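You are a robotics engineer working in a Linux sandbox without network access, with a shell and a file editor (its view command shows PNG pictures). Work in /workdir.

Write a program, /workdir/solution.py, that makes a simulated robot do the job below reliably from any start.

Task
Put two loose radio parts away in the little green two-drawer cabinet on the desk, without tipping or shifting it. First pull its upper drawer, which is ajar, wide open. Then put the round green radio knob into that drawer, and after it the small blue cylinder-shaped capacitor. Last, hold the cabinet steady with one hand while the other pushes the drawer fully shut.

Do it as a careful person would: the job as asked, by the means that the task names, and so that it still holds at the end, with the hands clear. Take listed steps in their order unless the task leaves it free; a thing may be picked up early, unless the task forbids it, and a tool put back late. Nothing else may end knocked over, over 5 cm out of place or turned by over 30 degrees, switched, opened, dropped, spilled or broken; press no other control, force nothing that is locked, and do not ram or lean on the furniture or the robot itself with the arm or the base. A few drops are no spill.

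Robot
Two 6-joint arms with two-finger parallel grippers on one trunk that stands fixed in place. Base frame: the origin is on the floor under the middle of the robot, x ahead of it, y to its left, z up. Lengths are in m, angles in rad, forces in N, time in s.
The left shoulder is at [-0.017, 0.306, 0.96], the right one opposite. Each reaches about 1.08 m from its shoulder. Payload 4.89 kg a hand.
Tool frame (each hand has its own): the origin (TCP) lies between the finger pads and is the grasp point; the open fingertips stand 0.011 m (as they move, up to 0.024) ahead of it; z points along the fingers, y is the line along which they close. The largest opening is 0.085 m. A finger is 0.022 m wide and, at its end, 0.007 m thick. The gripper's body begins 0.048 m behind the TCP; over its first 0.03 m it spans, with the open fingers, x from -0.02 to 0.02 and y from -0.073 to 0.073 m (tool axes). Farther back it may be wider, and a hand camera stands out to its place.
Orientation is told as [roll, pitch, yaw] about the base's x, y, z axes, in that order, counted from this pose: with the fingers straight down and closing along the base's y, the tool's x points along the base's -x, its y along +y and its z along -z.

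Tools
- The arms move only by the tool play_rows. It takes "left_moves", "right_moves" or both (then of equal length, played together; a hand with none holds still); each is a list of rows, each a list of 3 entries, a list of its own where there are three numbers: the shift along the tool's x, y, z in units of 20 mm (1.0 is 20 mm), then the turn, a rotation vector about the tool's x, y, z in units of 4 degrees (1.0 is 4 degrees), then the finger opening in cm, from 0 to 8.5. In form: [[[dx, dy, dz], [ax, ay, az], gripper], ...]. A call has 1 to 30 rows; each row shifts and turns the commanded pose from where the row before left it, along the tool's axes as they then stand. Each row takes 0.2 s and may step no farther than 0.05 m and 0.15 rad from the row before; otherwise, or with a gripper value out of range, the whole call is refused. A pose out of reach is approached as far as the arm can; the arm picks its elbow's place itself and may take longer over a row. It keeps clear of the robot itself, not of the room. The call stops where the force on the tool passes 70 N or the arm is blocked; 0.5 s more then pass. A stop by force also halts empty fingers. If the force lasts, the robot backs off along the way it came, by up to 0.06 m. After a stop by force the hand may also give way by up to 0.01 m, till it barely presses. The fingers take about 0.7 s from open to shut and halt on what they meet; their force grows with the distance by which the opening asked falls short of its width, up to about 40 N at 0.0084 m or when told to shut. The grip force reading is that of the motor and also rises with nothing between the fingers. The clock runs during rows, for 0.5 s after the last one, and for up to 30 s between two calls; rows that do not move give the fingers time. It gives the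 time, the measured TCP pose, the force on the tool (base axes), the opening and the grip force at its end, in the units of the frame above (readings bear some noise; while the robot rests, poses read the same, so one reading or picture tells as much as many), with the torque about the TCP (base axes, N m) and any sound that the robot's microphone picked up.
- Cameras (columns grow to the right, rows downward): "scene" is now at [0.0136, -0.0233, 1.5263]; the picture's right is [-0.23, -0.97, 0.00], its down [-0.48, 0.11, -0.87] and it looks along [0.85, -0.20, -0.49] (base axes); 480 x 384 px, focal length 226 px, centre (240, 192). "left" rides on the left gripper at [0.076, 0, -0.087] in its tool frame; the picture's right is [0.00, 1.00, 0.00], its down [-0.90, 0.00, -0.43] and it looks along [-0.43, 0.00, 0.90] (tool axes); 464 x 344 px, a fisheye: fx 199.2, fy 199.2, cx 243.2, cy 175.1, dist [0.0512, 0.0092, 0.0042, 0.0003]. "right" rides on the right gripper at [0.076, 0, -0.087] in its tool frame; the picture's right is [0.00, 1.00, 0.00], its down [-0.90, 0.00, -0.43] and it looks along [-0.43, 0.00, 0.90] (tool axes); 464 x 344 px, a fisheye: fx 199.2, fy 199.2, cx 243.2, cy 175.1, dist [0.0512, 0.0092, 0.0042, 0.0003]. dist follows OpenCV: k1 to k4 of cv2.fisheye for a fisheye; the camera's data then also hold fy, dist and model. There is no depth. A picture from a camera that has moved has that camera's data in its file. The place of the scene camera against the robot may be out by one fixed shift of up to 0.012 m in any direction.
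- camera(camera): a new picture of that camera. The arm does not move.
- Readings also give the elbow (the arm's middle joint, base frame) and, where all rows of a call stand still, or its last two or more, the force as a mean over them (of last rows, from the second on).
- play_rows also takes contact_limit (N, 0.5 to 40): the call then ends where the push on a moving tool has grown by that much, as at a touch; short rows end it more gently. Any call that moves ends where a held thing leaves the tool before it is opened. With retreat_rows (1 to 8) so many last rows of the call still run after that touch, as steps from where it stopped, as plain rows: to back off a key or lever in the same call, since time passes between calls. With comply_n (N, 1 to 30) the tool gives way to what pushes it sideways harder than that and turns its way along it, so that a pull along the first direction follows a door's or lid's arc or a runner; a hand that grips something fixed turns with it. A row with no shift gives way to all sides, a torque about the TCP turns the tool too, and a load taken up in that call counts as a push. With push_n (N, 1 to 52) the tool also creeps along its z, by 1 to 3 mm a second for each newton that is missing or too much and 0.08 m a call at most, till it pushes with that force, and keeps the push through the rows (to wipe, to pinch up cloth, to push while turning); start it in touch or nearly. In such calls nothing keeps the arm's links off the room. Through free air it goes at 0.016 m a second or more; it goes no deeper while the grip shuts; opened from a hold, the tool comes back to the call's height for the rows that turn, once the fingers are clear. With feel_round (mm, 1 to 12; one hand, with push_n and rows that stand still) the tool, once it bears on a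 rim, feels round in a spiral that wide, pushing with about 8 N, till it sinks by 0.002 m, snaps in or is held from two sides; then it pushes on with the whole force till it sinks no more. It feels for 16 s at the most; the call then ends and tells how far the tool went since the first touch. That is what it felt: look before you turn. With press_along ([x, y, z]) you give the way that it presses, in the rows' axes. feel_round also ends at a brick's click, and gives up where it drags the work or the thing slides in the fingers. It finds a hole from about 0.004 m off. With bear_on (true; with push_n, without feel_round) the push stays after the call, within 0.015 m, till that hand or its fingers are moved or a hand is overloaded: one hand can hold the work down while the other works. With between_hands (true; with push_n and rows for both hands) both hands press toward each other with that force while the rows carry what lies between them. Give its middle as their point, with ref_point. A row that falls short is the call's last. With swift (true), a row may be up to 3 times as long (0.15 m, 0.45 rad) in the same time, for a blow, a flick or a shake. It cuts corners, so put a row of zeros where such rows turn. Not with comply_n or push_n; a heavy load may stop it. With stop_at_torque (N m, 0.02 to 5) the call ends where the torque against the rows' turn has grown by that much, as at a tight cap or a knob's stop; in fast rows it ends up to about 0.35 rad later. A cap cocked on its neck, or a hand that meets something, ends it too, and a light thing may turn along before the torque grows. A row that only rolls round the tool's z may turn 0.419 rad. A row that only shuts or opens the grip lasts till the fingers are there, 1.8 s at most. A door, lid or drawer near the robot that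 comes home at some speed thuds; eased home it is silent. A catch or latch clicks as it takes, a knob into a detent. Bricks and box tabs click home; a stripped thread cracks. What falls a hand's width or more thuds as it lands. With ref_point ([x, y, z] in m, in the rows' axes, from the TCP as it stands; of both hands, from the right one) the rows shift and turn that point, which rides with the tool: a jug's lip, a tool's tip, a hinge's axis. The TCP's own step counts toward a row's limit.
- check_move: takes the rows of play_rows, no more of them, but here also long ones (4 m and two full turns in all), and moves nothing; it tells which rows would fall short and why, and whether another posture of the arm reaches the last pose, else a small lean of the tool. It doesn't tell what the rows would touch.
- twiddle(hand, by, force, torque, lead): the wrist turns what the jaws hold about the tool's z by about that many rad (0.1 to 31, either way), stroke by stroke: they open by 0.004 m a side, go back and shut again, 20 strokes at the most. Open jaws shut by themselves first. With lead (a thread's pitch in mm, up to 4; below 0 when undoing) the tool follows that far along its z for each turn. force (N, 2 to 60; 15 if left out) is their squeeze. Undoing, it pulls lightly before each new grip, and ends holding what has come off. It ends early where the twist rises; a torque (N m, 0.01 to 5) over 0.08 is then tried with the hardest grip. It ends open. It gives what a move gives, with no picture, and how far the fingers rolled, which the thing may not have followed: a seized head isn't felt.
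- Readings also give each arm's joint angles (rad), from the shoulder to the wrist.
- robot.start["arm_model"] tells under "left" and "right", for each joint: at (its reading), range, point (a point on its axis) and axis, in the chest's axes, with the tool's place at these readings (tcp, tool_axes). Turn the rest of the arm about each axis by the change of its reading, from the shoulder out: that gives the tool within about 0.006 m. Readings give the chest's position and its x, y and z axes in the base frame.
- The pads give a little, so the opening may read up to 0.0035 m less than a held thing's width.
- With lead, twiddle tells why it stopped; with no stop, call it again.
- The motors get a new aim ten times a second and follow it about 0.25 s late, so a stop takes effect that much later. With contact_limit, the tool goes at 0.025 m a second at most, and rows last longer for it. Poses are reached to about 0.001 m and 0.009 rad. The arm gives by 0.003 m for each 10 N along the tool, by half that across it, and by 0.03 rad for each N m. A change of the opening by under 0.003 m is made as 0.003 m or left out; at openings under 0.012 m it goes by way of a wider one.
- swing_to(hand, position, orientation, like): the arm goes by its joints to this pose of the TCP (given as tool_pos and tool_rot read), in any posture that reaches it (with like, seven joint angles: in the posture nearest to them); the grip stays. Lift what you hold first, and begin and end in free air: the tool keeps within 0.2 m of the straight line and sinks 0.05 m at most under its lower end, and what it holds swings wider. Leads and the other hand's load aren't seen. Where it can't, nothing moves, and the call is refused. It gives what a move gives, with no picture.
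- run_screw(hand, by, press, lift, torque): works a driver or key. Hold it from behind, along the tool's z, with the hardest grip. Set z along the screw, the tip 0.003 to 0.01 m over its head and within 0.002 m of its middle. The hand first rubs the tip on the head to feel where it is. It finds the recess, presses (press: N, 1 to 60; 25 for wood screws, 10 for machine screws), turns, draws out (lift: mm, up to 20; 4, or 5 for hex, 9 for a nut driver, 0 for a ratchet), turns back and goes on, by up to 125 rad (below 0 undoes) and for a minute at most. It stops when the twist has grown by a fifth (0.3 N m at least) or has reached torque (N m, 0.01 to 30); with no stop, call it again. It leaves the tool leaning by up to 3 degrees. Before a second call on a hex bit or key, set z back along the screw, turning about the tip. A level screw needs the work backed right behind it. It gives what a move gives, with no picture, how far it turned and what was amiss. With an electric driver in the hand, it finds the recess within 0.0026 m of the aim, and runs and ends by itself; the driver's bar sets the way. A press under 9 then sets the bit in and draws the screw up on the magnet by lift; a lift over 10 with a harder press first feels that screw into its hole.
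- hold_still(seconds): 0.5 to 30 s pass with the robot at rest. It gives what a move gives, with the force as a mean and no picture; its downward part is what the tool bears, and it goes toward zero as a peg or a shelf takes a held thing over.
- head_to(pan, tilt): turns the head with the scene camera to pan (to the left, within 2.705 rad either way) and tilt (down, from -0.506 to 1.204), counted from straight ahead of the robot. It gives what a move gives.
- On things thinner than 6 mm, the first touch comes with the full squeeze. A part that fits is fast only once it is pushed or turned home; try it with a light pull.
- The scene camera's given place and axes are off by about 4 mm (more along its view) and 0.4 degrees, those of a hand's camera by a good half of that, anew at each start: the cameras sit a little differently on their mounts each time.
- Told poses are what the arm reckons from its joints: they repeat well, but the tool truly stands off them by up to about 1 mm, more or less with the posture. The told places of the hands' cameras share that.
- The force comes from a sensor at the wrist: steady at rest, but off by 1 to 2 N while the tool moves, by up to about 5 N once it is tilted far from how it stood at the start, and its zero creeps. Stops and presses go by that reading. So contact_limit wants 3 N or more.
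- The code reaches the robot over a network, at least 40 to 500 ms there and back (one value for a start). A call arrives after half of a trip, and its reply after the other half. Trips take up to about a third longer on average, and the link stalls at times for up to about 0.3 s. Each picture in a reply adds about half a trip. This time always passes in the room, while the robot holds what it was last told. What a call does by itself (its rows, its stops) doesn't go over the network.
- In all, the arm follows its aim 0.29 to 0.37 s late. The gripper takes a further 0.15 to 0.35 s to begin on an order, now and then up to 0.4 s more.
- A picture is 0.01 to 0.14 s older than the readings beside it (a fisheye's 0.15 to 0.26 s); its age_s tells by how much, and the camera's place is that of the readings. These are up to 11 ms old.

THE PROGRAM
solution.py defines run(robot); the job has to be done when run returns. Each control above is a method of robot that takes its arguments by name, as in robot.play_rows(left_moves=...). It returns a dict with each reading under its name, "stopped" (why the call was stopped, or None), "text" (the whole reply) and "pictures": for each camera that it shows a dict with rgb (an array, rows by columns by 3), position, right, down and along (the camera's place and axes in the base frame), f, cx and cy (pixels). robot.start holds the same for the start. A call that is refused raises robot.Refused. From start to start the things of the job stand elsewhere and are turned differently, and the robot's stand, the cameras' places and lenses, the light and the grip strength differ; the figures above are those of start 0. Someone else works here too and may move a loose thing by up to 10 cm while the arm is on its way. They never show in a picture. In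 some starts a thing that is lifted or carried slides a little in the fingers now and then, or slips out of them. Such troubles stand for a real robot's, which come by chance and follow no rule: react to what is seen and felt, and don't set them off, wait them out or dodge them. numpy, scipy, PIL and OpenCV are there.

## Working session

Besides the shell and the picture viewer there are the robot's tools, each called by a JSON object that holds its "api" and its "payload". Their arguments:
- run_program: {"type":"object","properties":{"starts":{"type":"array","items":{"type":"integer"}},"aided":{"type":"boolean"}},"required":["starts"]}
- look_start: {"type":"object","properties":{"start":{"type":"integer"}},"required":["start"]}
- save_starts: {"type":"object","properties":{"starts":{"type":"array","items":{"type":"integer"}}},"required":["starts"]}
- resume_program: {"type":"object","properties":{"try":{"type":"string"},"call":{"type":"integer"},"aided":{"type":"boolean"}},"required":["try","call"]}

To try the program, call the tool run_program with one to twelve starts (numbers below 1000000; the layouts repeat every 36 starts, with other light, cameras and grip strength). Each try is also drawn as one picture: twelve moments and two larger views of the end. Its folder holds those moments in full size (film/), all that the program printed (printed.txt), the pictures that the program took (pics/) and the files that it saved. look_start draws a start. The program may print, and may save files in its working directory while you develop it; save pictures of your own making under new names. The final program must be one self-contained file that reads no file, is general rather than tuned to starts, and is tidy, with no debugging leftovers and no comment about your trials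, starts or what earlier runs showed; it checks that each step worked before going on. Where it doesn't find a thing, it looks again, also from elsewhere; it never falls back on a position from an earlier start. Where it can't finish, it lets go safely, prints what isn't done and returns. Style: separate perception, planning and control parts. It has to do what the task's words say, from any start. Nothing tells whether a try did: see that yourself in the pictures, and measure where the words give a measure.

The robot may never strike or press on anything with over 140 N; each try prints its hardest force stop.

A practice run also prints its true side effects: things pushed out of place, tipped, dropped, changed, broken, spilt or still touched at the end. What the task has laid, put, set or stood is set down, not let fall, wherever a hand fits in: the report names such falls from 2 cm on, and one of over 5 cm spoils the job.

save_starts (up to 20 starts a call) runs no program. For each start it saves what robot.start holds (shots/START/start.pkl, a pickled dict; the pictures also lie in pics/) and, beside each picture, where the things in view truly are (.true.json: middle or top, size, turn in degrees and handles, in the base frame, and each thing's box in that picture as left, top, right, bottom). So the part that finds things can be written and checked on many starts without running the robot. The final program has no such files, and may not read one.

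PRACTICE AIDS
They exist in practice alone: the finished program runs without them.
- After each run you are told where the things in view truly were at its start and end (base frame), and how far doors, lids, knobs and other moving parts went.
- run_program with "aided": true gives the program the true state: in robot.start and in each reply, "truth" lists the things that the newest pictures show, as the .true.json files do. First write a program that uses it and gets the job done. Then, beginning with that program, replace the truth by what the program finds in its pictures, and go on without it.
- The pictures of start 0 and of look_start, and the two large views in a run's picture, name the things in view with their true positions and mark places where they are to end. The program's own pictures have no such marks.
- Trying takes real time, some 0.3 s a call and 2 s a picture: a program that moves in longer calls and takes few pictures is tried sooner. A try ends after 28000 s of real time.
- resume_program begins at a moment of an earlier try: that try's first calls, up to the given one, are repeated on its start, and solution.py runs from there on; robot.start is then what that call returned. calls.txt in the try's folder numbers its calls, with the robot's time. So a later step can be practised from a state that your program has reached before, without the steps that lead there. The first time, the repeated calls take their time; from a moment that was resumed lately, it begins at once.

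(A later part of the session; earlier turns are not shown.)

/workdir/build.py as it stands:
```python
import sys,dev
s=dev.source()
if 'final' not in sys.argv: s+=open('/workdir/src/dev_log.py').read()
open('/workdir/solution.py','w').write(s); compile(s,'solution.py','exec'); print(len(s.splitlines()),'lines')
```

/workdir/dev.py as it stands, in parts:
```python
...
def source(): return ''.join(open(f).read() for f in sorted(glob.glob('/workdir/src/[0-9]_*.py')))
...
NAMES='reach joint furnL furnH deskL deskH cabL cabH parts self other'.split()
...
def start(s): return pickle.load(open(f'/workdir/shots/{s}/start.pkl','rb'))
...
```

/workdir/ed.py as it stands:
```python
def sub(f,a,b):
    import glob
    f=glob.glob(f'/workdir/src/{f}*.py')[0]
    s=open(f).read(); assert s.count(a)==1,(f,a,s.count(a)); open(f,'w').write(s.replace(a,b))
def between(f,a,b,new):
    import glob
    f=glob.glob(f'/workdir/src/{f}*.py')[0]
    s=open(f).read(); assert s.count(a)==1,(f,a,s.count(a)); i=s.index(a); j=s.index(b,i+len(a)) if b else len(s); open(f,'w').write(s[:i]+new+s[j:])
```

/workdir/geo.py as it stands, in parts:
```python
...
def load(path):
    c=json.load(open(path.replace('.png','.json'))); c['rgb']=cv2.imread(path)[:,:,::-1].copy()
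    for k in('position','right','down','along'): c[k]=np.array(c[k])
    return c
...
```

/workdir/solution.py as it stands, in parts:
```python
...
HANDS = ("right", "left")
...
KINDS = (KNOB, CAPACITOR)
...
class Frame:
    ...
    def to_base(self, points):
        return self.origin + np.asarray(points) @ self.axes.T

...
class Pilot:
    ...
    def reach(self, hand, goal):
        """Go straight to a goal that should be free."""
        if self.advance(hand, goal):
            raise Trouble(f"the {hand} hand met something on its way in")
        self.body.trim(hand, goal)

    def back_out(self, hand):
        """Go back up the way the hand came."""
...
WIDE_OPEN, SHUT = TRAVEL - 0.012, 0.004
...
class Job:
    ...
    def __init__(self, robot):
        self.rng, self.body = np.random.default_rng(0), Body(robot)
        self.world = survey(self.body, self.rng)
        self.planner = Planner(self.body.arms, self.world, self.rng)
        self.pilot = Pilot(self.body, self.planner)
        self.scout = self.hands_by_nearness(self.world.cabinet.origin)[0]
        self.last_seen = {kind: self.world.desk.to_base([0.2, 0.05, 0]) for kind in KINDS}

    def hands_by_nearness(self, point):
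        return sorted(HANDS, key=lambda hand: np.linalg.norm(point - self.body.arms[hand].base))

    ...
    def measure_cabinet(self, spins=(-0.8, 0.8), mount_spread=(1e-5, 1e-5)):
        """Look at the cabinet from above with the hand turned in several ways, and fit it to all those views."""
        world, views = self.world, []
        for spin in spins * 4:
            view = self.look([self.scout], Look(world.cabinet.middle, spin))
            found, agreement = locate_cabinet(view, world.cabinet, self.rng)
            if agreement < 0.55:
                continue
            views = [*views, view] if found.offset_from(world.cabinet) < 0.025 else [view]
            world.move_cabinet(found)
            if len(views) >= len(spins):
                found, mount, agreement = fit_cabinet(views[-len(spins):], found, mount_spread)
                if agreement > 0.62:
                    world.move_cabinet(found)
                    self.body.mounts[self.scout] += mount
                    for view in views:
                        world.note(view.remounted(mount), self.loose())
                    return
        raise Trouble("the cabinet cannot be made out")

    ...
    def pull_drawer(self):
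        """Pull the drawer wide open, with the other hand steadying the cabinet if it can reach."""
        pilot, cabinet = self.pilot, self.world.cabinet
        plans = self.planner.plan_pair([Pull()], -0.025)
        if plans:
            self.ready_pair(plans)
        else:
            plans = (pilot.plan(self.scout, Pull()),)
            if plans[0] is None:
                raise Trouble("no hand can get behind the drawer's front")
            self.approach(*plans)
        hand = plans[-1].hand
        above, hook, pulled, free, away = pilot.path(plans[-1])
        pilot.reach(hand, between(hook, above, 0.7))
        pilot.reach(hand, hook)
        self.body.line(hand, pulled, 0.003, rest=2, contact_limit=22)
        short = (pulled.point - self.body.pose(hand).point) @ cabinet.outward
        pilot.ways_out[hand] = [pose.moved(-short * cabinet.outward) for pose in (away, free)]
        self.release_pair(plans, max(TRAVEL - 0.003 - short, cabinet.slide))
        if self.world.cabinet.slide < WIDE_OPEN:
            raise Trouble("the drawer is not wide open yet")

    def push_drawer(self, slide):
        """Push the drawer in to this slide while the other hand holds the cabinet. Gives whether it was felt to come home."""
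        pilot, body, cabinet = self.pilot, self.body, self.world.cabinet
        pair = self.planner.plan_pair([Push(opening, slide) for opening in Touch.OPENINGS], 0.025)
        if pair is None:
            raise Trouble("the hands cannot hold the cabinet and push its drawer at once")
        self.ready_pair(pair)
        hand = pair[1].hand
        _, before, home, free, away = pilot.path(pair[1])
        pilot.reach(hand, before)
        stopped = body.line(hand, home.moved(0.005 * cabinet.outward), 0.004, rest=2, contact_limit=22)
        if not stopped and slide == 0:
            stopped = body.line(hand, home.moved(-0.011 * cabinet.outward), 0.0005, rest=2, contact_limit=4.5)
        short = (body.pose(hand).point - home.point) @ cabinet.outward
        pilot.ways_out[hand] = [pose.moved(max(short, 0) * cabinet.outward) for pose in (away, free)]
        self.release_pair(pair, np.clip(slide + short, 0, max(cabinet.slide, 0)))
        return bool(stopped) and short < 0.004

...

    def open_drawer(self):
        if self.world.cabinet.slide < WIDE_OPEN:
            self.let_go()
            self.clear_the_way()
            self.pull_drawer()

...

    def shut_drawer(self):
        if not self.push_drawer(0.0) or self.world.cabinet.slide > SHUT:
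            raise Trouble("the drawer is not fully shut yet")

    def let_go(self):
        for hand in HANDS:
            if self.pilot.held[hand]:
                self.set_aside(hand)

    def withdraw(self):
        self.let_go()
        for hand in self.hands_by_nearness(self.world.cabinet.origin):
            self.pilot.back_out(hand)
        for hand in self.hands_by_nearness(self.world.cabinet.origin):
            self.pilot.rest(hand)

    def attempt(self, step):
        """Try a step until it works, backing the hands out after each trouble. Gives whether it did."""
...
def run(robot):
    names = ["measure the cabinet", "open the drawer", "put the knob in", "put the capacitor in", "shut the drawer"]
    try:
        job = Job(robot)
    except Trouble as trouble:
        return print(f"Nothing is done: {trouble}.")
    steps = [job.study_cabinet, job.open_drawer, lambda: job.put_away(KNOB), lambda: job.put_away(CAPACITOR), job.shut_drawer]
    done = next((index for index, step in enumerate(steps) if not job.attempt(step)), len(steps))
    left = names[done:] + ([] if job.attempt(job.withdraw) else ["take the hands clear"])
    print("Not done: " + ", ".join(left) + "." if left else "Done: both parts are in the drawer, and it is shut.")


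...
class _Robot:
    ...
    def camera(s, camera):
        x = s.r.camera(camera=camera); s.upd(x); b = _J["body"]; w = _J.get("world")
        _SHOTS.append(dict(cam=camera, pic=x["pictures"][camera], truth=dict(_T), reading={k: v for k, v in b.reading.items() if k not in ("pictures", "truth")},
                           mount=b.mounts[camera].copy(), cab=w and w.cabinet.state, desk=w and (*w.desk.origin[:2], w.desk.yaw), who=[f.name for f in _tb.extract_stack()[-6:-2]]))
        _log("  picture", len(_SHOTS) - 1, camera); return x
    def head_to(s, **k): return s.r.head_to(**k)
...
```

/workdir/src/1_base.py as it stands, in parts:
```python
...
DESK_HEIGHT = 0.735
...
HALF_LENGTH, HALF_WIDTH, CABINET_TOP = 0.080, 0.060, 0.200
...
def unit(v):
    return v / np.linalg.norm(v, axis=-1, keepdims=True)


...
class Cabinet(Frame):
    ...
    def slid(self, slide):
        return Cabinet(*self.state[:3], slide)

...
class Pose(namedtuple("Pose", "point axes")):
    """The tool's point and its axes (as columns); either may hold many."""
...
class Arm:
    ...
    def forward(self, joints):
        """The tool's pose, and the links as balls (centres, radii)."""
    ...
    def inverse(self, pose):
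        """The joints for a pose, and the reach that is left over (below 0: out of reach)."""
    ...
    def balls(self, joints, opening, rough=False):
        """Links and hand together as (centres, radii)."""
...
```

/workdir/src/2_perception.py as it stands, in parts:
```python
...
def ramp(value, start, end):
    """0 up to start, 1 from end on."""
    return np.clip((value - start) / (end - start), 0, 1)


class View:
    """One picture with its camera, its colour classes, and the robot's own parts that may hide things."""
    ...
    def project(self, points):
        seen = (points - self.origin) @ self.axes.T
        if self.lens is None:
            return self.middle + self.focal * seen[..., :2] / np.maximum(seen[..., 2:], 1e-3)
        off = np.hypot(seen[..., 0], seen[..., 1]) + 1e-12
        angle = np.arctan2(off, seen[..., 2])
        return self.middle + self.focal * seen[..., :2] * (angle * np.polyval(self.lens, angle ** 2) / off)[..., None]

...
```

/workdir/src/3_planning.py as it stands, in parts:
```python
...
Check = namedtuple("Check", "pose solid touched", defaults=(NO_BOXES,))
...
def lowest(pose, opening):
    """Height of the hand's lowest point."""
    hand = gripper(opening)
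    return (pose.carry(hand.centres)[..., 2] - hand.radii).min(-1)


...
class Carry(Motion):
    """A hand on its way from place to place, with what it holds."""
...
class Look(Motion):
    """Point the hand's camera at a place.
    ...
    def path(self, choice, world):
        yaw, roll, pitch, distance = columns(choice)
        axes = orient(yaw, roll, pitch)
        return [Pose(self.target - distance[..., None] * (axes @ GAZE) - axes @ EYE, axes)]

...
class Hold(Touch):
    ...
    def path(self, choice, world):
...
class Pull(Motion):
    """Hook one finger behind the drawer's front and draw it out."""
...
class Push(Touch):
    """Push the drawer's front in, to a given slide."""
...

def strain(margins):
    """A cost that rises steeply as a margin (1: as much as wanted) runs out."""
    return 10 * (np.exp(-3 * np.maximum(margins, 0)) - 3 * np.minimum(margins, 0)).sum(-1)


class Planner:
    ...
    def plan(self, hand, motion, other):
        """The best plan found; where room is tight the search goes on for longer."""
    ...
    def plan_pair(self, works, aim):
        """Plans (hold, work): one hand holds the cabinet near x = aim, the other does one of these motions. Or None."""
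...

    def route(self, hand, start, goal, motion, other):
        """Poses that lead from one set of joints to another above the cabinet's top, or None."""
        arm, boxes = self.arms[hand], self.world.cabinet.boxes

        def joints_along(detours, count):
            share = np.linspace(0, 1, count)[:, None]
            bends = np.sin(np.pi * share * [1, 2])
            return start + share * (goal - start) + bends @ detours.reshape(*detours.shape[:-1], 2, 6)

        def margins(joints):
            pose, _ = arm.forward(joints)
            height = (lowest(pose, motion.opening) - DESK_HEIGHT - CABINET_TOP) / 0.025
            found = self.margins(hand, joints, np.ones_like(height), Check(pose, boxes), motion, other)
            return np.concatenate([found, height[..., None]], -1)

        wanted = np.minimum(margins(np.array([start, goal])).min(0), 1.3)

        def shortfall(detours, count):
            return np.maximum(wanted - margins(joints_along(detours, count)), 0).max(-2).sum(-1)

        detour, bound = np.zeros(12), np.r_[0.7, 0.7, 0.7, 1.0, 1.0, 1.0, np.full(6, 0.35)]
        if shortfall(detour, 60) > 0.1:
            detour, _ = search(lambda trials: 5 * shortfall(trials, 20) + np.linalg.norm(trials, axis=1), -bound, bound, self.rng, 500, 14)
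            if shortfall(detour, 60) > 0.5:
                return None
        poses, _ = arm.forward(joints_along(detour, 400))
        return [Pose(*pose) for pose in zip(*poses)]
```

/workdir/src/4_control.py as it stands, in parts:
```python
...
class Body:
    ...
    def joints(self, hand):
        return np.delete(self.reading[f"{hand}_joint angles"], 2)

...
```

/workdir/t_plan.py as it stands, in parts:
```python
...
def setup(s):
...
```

```bash
cd /workdir; export OMP_NUM_THREADS=1 OPENBLAS_NUM_THREADS=1
python - <<'E'
from ed import *
between(3,'    def route(self, hand, start, goal, motion, other):',None,'''    def route(self, hand, start, goal, motion, other):
        """Poses that lead from one set of joints to another above the cabinet's top, or None."""
        arm, boxes = self.arms[hand], self.world.cabinet.boxes

        def margins(joints):
            pose, _ = arm.forward(joints)
            height = (lowest(pose, motion.opening) - DESK_HEIGHT - CABINET_TOP) / 0.025
            found = self.margins(hand, joints, np.ones_like(height), Check(pose, boxes), motion, other)
            return np.concatenate([found, height[..., None]], -1)

        for ample, slack in ((1.4, 0.1), (0.9, 0.25)):
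            wanted = np.minimum(margins(np.array([start, goal])).min(0), ample) - slack
            way = find_way(start, goal, lambda joints: (margins(joints) >= wanted).all(-1), self.rng)
            if way is not None:
                return [Pose(*pose) for pose in zip(*arm.forward(respace(way, 400))[0])]
        return None
''')
sub(3,'''def strain(margins):''','''def arm_travel(a, b):
    """Roughly how far the arm's outer parts go between two sets of joints."""
    return np.linalg.norm((a - b) * [0.8, 0.8, 0.5, 0.3, 0.25, 0.1], axis=-1)


def respace(way, count):
    """Evenly spaced sets of joints along a way."""
    done = np.r_[0, np.cumsum(arm_travel(way[1:], way[:-1]))]
    return np.stack([np.interp(np.linspace(0, done[-1], count), done, joint) for joint in way.T], -1)


def find_way(start, goal, clear, rng):
    """A way through clear sets of joints, or None. Trees of straight legs grow from both ends until they meet."""
    if clear(np.linspace(start, goal, 80)).all():
        return np.array([start, goal])
    trees = [[[start]], [[goal]]]
    for _ in range(8):
        stops = start + rng.uniform(-0.3, 1.3, (240, 6)).clip(0, 1) * (goal - start)
        stops += rng.uniform(0, 1, (240, 1)) ** 2 * (np.r_[0, -0.8, 0.8, 0, 0, 0] + rng.normal(size=(240, 6)) * [0.4, 0.3, 0.4, 0.6, 0.5, 0.8])
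        stops, reached = stops[clear(stops)], []
        for tree in trees:
            ends = np.array([branch[-1] for branch in tree])
            nearest = arm_travel(stops[:, None], ends).argmin(1)
            free = clear(np.linspace(ends[nearest], stops, 30)).all(0)
            reached.append({i: [*tree[nearest[i]], stops[i]] for i in np.flatnonzero(free)})
            tree += reached[-1].values()
        ways = [np.array(branch + reached[1][i][-2::-1]) for i, branch in reached[0].items() if i in reached[1]]
        for way in sorted(ways, key=lambda way: arm_travel(way[1:], way[:-1]).sum())[:5]:
            if clear(respace(way, 200)).all():
                return tighten(respace(way, 90), clear)
    return None


def tighten(way, clear):
    """Pull a way taut and round its corners, as far as it stays clear."""
    for span in np.repeat([12, 6, 3, 1], 8):
        ends = np.arange(1, span + 1)[:, None]
        padded = np.r_[way[0] - (way[1] - way[0]) * ends[::-1], way, way[-1] + (way[-1] - way[-2]) * ends]
        step = (padded[:-2 * span] + padded[2 * span:] - 2 * way) / 4
        blocked = np.r_[0, np.flatnonzero(~clear(way + step)), len(way) - 1]
        freedom = ramp(np.abs(np.arange(len(way))[:, None] - blocked).min(1), 0, 2 * span)
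        way = way + freedom[:, None] * step
    return way


def strain(margins):''')
E
cat > t_route2.py <<'E'
import t_plan as T,numpy as np,time,dev,sys
S=T.S
def run(P,h,a,b,motion,other,tag):
    t=time.time(); r=P.route(h,a,b,motion,other); dt=time.time()-t
    if r is None: print(tag,h,'FAIL',a.round(2),b.round(2),'%.1fs'%dt); return
    pose=S.Pose(np.array([p.point for p in r]),np.array([p.axes for p in r])); J,_=P.arms[h].inverse(pose)
    M=P.margins(h,J,np.ones(len(J)),S.Check(pose,P.world.cabinet.boxes),motion,other); loss=(np.minimum(np.minimum(M[0],M[-1]),1.2)-M.min(0))
    L=S.arm_travel(J[1:],J[:-1]).sum(); D=S.arm_travel(a,b); d=np.diff(J[::10],axis=0)*[0.8, 0.8, 0.5, 0.3, 0.25, 0.1]; d=S.unit(d); kink=np.degrees(np.arccos(np.clip((d[1:]*d[:-1]).sum(1),-1,1))).max()
    if L>D*1.001: print(tag,h,'len %.2f/%.2f loss %.2f %s kink %.0f maxz %.2f %.1fs'%(L,D,loss.max(),dev.NAMES[loss.argmax()],kink,pose.point[:,2].max(),dt),flush=True)
for s in map(int,sys.argv[1:]):
    W,P,rest=T.setup(s); A=P.arms; d=dev.start(s); home={h:np.delete(d[h+'_joint angles'],2) for h in A}
    J=lambda p,i=0: A[p.hand].inverse(p.motion.path(p.choice,W)[i])[0]
    for works,aim in (([S.Pull()],-.025),([S.Push(0.,0.)],.025)):
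        pr=P.plan_pair(works,aim)
        if pr:
            for a,b in (pr,pr[::-1]):
                run(P,a.hand,home[a.hand],J(a),S.Carry(.085,None),rest[b.hand],s)
                run(P,b.hand,home[b.hand],J(b),S.Carry(.085,None),A[a.hand].balls(J(a),a.motion.opening,True),s)
                for spin in (-1.9,-.8,1.9):
                    lk=P.plan(a.hand,S.Look(W.cabinet.middle,spin),rest[b.hand])
                    if lk.margin>.4: run(P,a.hand,J(a,-1),J(lk),S.Carry(.045,None),rest[b.hand],s)
        W.cabinet=W.cabinet.slid(.111)
E
timeout 300 python t_route.py; (timeout 500 python t_route2.py 5 33 > /tmp/p1.txt 2>&1 &); timeout 500 python t_route2.py 18 31 > /tmp/p2.txt 2>&1; sleep 15; cat /tmp/p1.txt /tmp/p2.txt
```

```text
from [0.21 0.79 1.23 2.75 2.06 0.3 ] to [-0.06  0.86  0.45  1.46  1.68 -0.84]
   {'furnL': (np.float64(2.4), np.float64(0.1), np.float64(2.4)), 'furnH': (np.float64(2.0), np.float64(-1.3), np.float64(4.6))}
   route True 0.7s
   route True 0.6s
   route True 0.6s
from [0.44 0.06 1.4  1.46 1.57 0.44] to [0.36 1.27 0.63 3.23 1.27 2.64]
   {'furnH': (np.float64(26.6), np.float64(-2.1), np.float64(1.3))}
   route True 1.4s
   route True 4.5s
   route True 5.3s
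5 left len 1.23/1.21 loss 0.55 furnH kink 1 maxz 1.19 5.0s
5 left len 1.27/1.21 loss 0.00 furnH kink 5 maxz 1.19 1.7s
5 left len 0.42/0.41 loss -0.82 furnH kink 1 maxz 1.08 0.6s
```

```bash
cd /workdir; export OMP_NUM_THREADS=1 OPENBLAS_NUM_THREADS=1; cat /tmp/p2.txt; pgrep -f t_route2
python - <<'E'
from ed import *
sub(5,'''        self.last_seen = {kind: self.world.desk.to_base([0.2, 0.05, 0]) for kind in KINDS}
''','''        self.last_seen = {kind: self.world.desk.to_base([0.2, 0.05, 0]) for kind in KINDS}
        self.drawer_unchecked = False
''')
sub(5,'''                    self.body.mounts[self.scout] += mount
''','''                    self.body.mounts[self.scout] += mount
                    self.drawer_unchecked = False
''')
sub(5,'''        pilot.reach(hand, between(hook, above, 0.7))
''','''        self.drawer_unchecked = True
        pilot.reach(hand, between(hook, above, 0.7))
''')
sub(5,'''        pilot.reach(hand, before)
''','''        self.drawer_unchecked = True
        pilot.reach(hand, before)
''')
sub(5,'''    def open_drawer(self):
        if self.world.cabinet.slide < WIDE_OPEN:''','''    def check_drawer(self):
        if self.drawer_unchecked:
            self.measure_cabinet()

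    def open_drawer(self):
        self.check_drawer()
        if self.world.cabinet.slide < WIDE_OPEN:''')
sub(5,'''    def shut_drawer(self):
''','''    def shut_drawer(self):
        self.check_drawer()
''')
sub(5,'''    def withdraw(self):
        self.let_go()
        for hand in self.hands_by_nearness(self.world.cabinet.origin):
            self.pilot.back_out(hand)
        for hand in self.hands_by_nearness(self.world.cabinet.origin):
            self.pilot.rest(hand)
''','''    def withdraw(self):
        for hand in self.rng.permutation(HANDS):
            self.pilot.rest(str(hand))
''')
sub(5,'''    left = names[done:] + ([] if job.attempt(job.withdraw) else ["take the hands clear"])
''','''    left = names[done:] + [name for name, step in (("set down what is held", job.let_go), ("take the hands clear", job.withdraw))
                           if not job.attempt(step)]
''')
E
python - <<'E'
import dev
t='''

def run(robot):
    print(robot.start["text"][-1500:])
    for pan, tilt in ((-1.2, 0.0), (-1.9, 0.0), (-2.7, 0.0), (-1.2, -0.5), (-2.3, -0.5), (-1.5, 0.9), (-2.6, 0.9), (0, 1.2)):
        robot.head_to(pan=pan, tilt=tilt); robot.camera(camera="scene")
'''
open('solution.py','w').write(dev.source()+t)
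E
```

```text
(no output)
```

{"api": "run_program", "payload": {"starts": [31], "aided": true}}

```text
start 31: the program ran to its end; ended at 20 s after 16 calls; force stops 0; side effects: none; picture: runs/019_start31/film.png
truly, at the start (base frame, m): upper card file drawer middle [0.846, -0.369, 0.869], slid to 0.025 (shut 0.0, open 0.116); radio knob middle [1.04, -0.214, 0.743], turned -22.0 degrees; capacitor middle [0.73, -0.15, 0.755], turned -90.0 degrees; card file middle [0.799, -0.371, 0.835], turned 93.0 degrees
truly, at the end (base frame, m): upper card file drawer middle [0.846, -0.369, 0.869], slid to 0.025 (shut 0.0, open 0.116); radio knob middle [1.04, -0.214, 0.743], turned -22.0 degrees; capacitor middle [0.73, -0.15, 0.755], turned -90.0 degrees; card file middle [0.799, -0.371, 0.835], turned 93.0 degrees
truly, parts that move: upper card file drawer slides from 0 (shut) to 116 (open) mm: 25 at the start, 25 to 25 on the way, 25 at the end
time_s: 0.0
left_tool_pos: [0.4743, -0.0021, 1.1509]
left_tool_rot: [0.0, 0.0, 0.0]
left_force: [0.0, 0.0, 0.0]
left_torque: [0.0, 0.0, 0.0]
left_width: 0.0851
left_grip_force: 0.0
left_joint angles: [0.565, 0.201, 0.0, 1.328, 1.529, 1.571, 0.565]
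left_elbow: [0.1269, 0.369, 1.3772]
right_tool_pos: [0.4766, -0.4653, 1.2427]
right_tool_rot: [0.002, 0.0, -0.002]
right_force: [0.0, 0.0, 0.0]
right_torque: [0.0, 0.0, 0.0]
right_width: 0.0851
right_grip_force: 0.0
right_joint angles: [-0.435, -0.188, 0.0, 1.482, 1.293, 1.569, -0.433]
right_elbow: [-0.0099, -0.3801, 1.3772]
chest position: [0.0001, 0.0001, 0.9601]
chest axes: [[1.0, 0.0, 0.0], [0.0, 1.0, 0.0], [0.0, 0.0, 1.0]]
head pan, tilt: [-0.223, 0.635]
```

```bash
cd /workdir; python build.py; ls runs/019_start31/pics; python - <<'E'
import glob
from PIL import Image
f=sorted(glob.glob('runs/019_start31/pics/*scene.png'))[-8:]
im=Image.new('RGB',(1920,768))
for i,p in enumerate(f): im.paste(Image.open(p),(480*(i%4),384*(i//4)))
im.save('v/a.png')
E
```

```text
1880 lines
000_left.json
000_left.png
000_right.json
000_right.png
000_scene.json
000_scene.png
002_scene.json
002_scene.png
004_scene.json
004_scene.png
006_scene.json
006_scene.png
008_scene.json
008_scene.png
010_scene.json
010_scene.png
012_scene.json
012_scene.png
014_scene.json
014_scene.png
016_scene.json
016_scene.png
```

View /workdir/v/a.png

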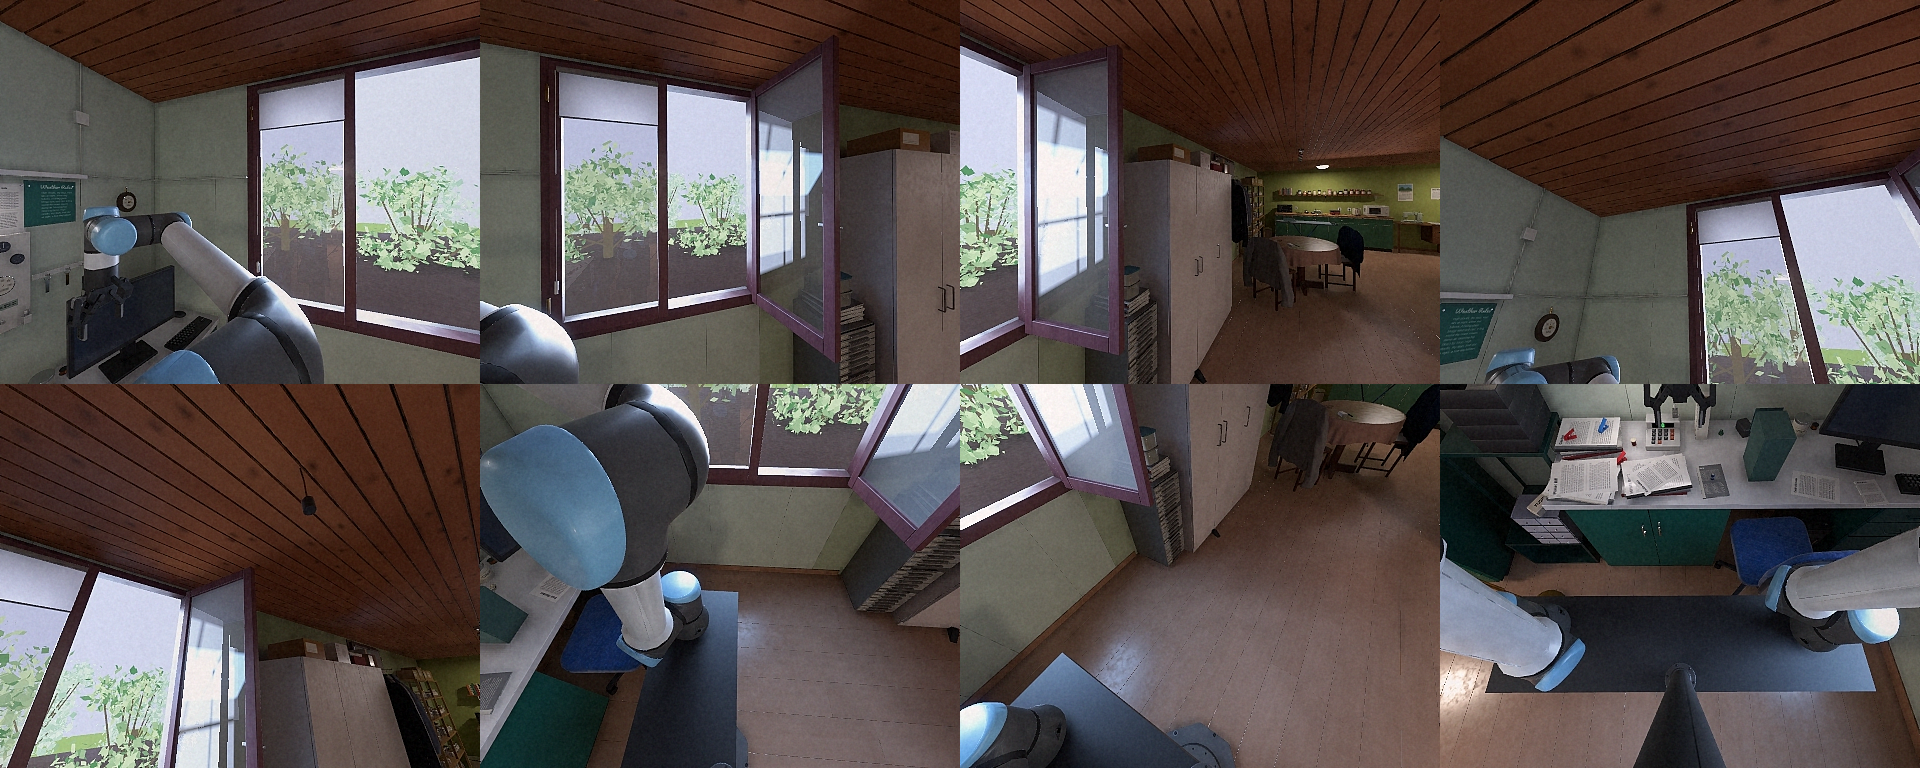

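```bash
cd /workdir; export OMP_NUM_THREADS=1; python - <<'E'
import json,glob,numpy as np,cv2,dev,lay
seen={}
for f in glob.glob('shots/*/pics/*.true.json')+glob.glob('runs/019*/pics/*.true.json'):
    for t in json.load(open(f))['things']:
        if 'chair' in t['name']: seen[f]=t
for k in list(seen)[:5]: print(k,seen[k])
S=dev.load(); ims=[]
for s,cam in ((31,'scene'),(31,'right'),(27,'scene'),(15,'right')):
    d=dev.start(s); v=S.View(d['pictures'][cam],(np.full((1,3),9.),np.zeros(1))); im=cv2.resize(d['pictures'][cam]['rgb'],None,fx=2,fy=2,interpolation=cv2.INTER_CUBIC)
    for z,c in ((0.885,(255,0,0)),(0.80,(255,255,0))):
        for x in (0.2,0.25,0.3,0.35):
            p=v.project(np.array([[x,y,z] for y in np.linspace(-.7,-.3,9)]))*2+.5
            for q in p: cv2.circle(im,tuple(np.int32(q)),2,c,-1)
    o=np.zeros((768,960,3),np.uint8); o[:im.shape[0],:im.shape[1]]=im; ims.append(o)
cv2.imwrite('v/a.png',np.vstack([np.hstack(ims[:2]),np.hstack(ims[2:])])[...,::-1])
E
```

```text
(no output)
```

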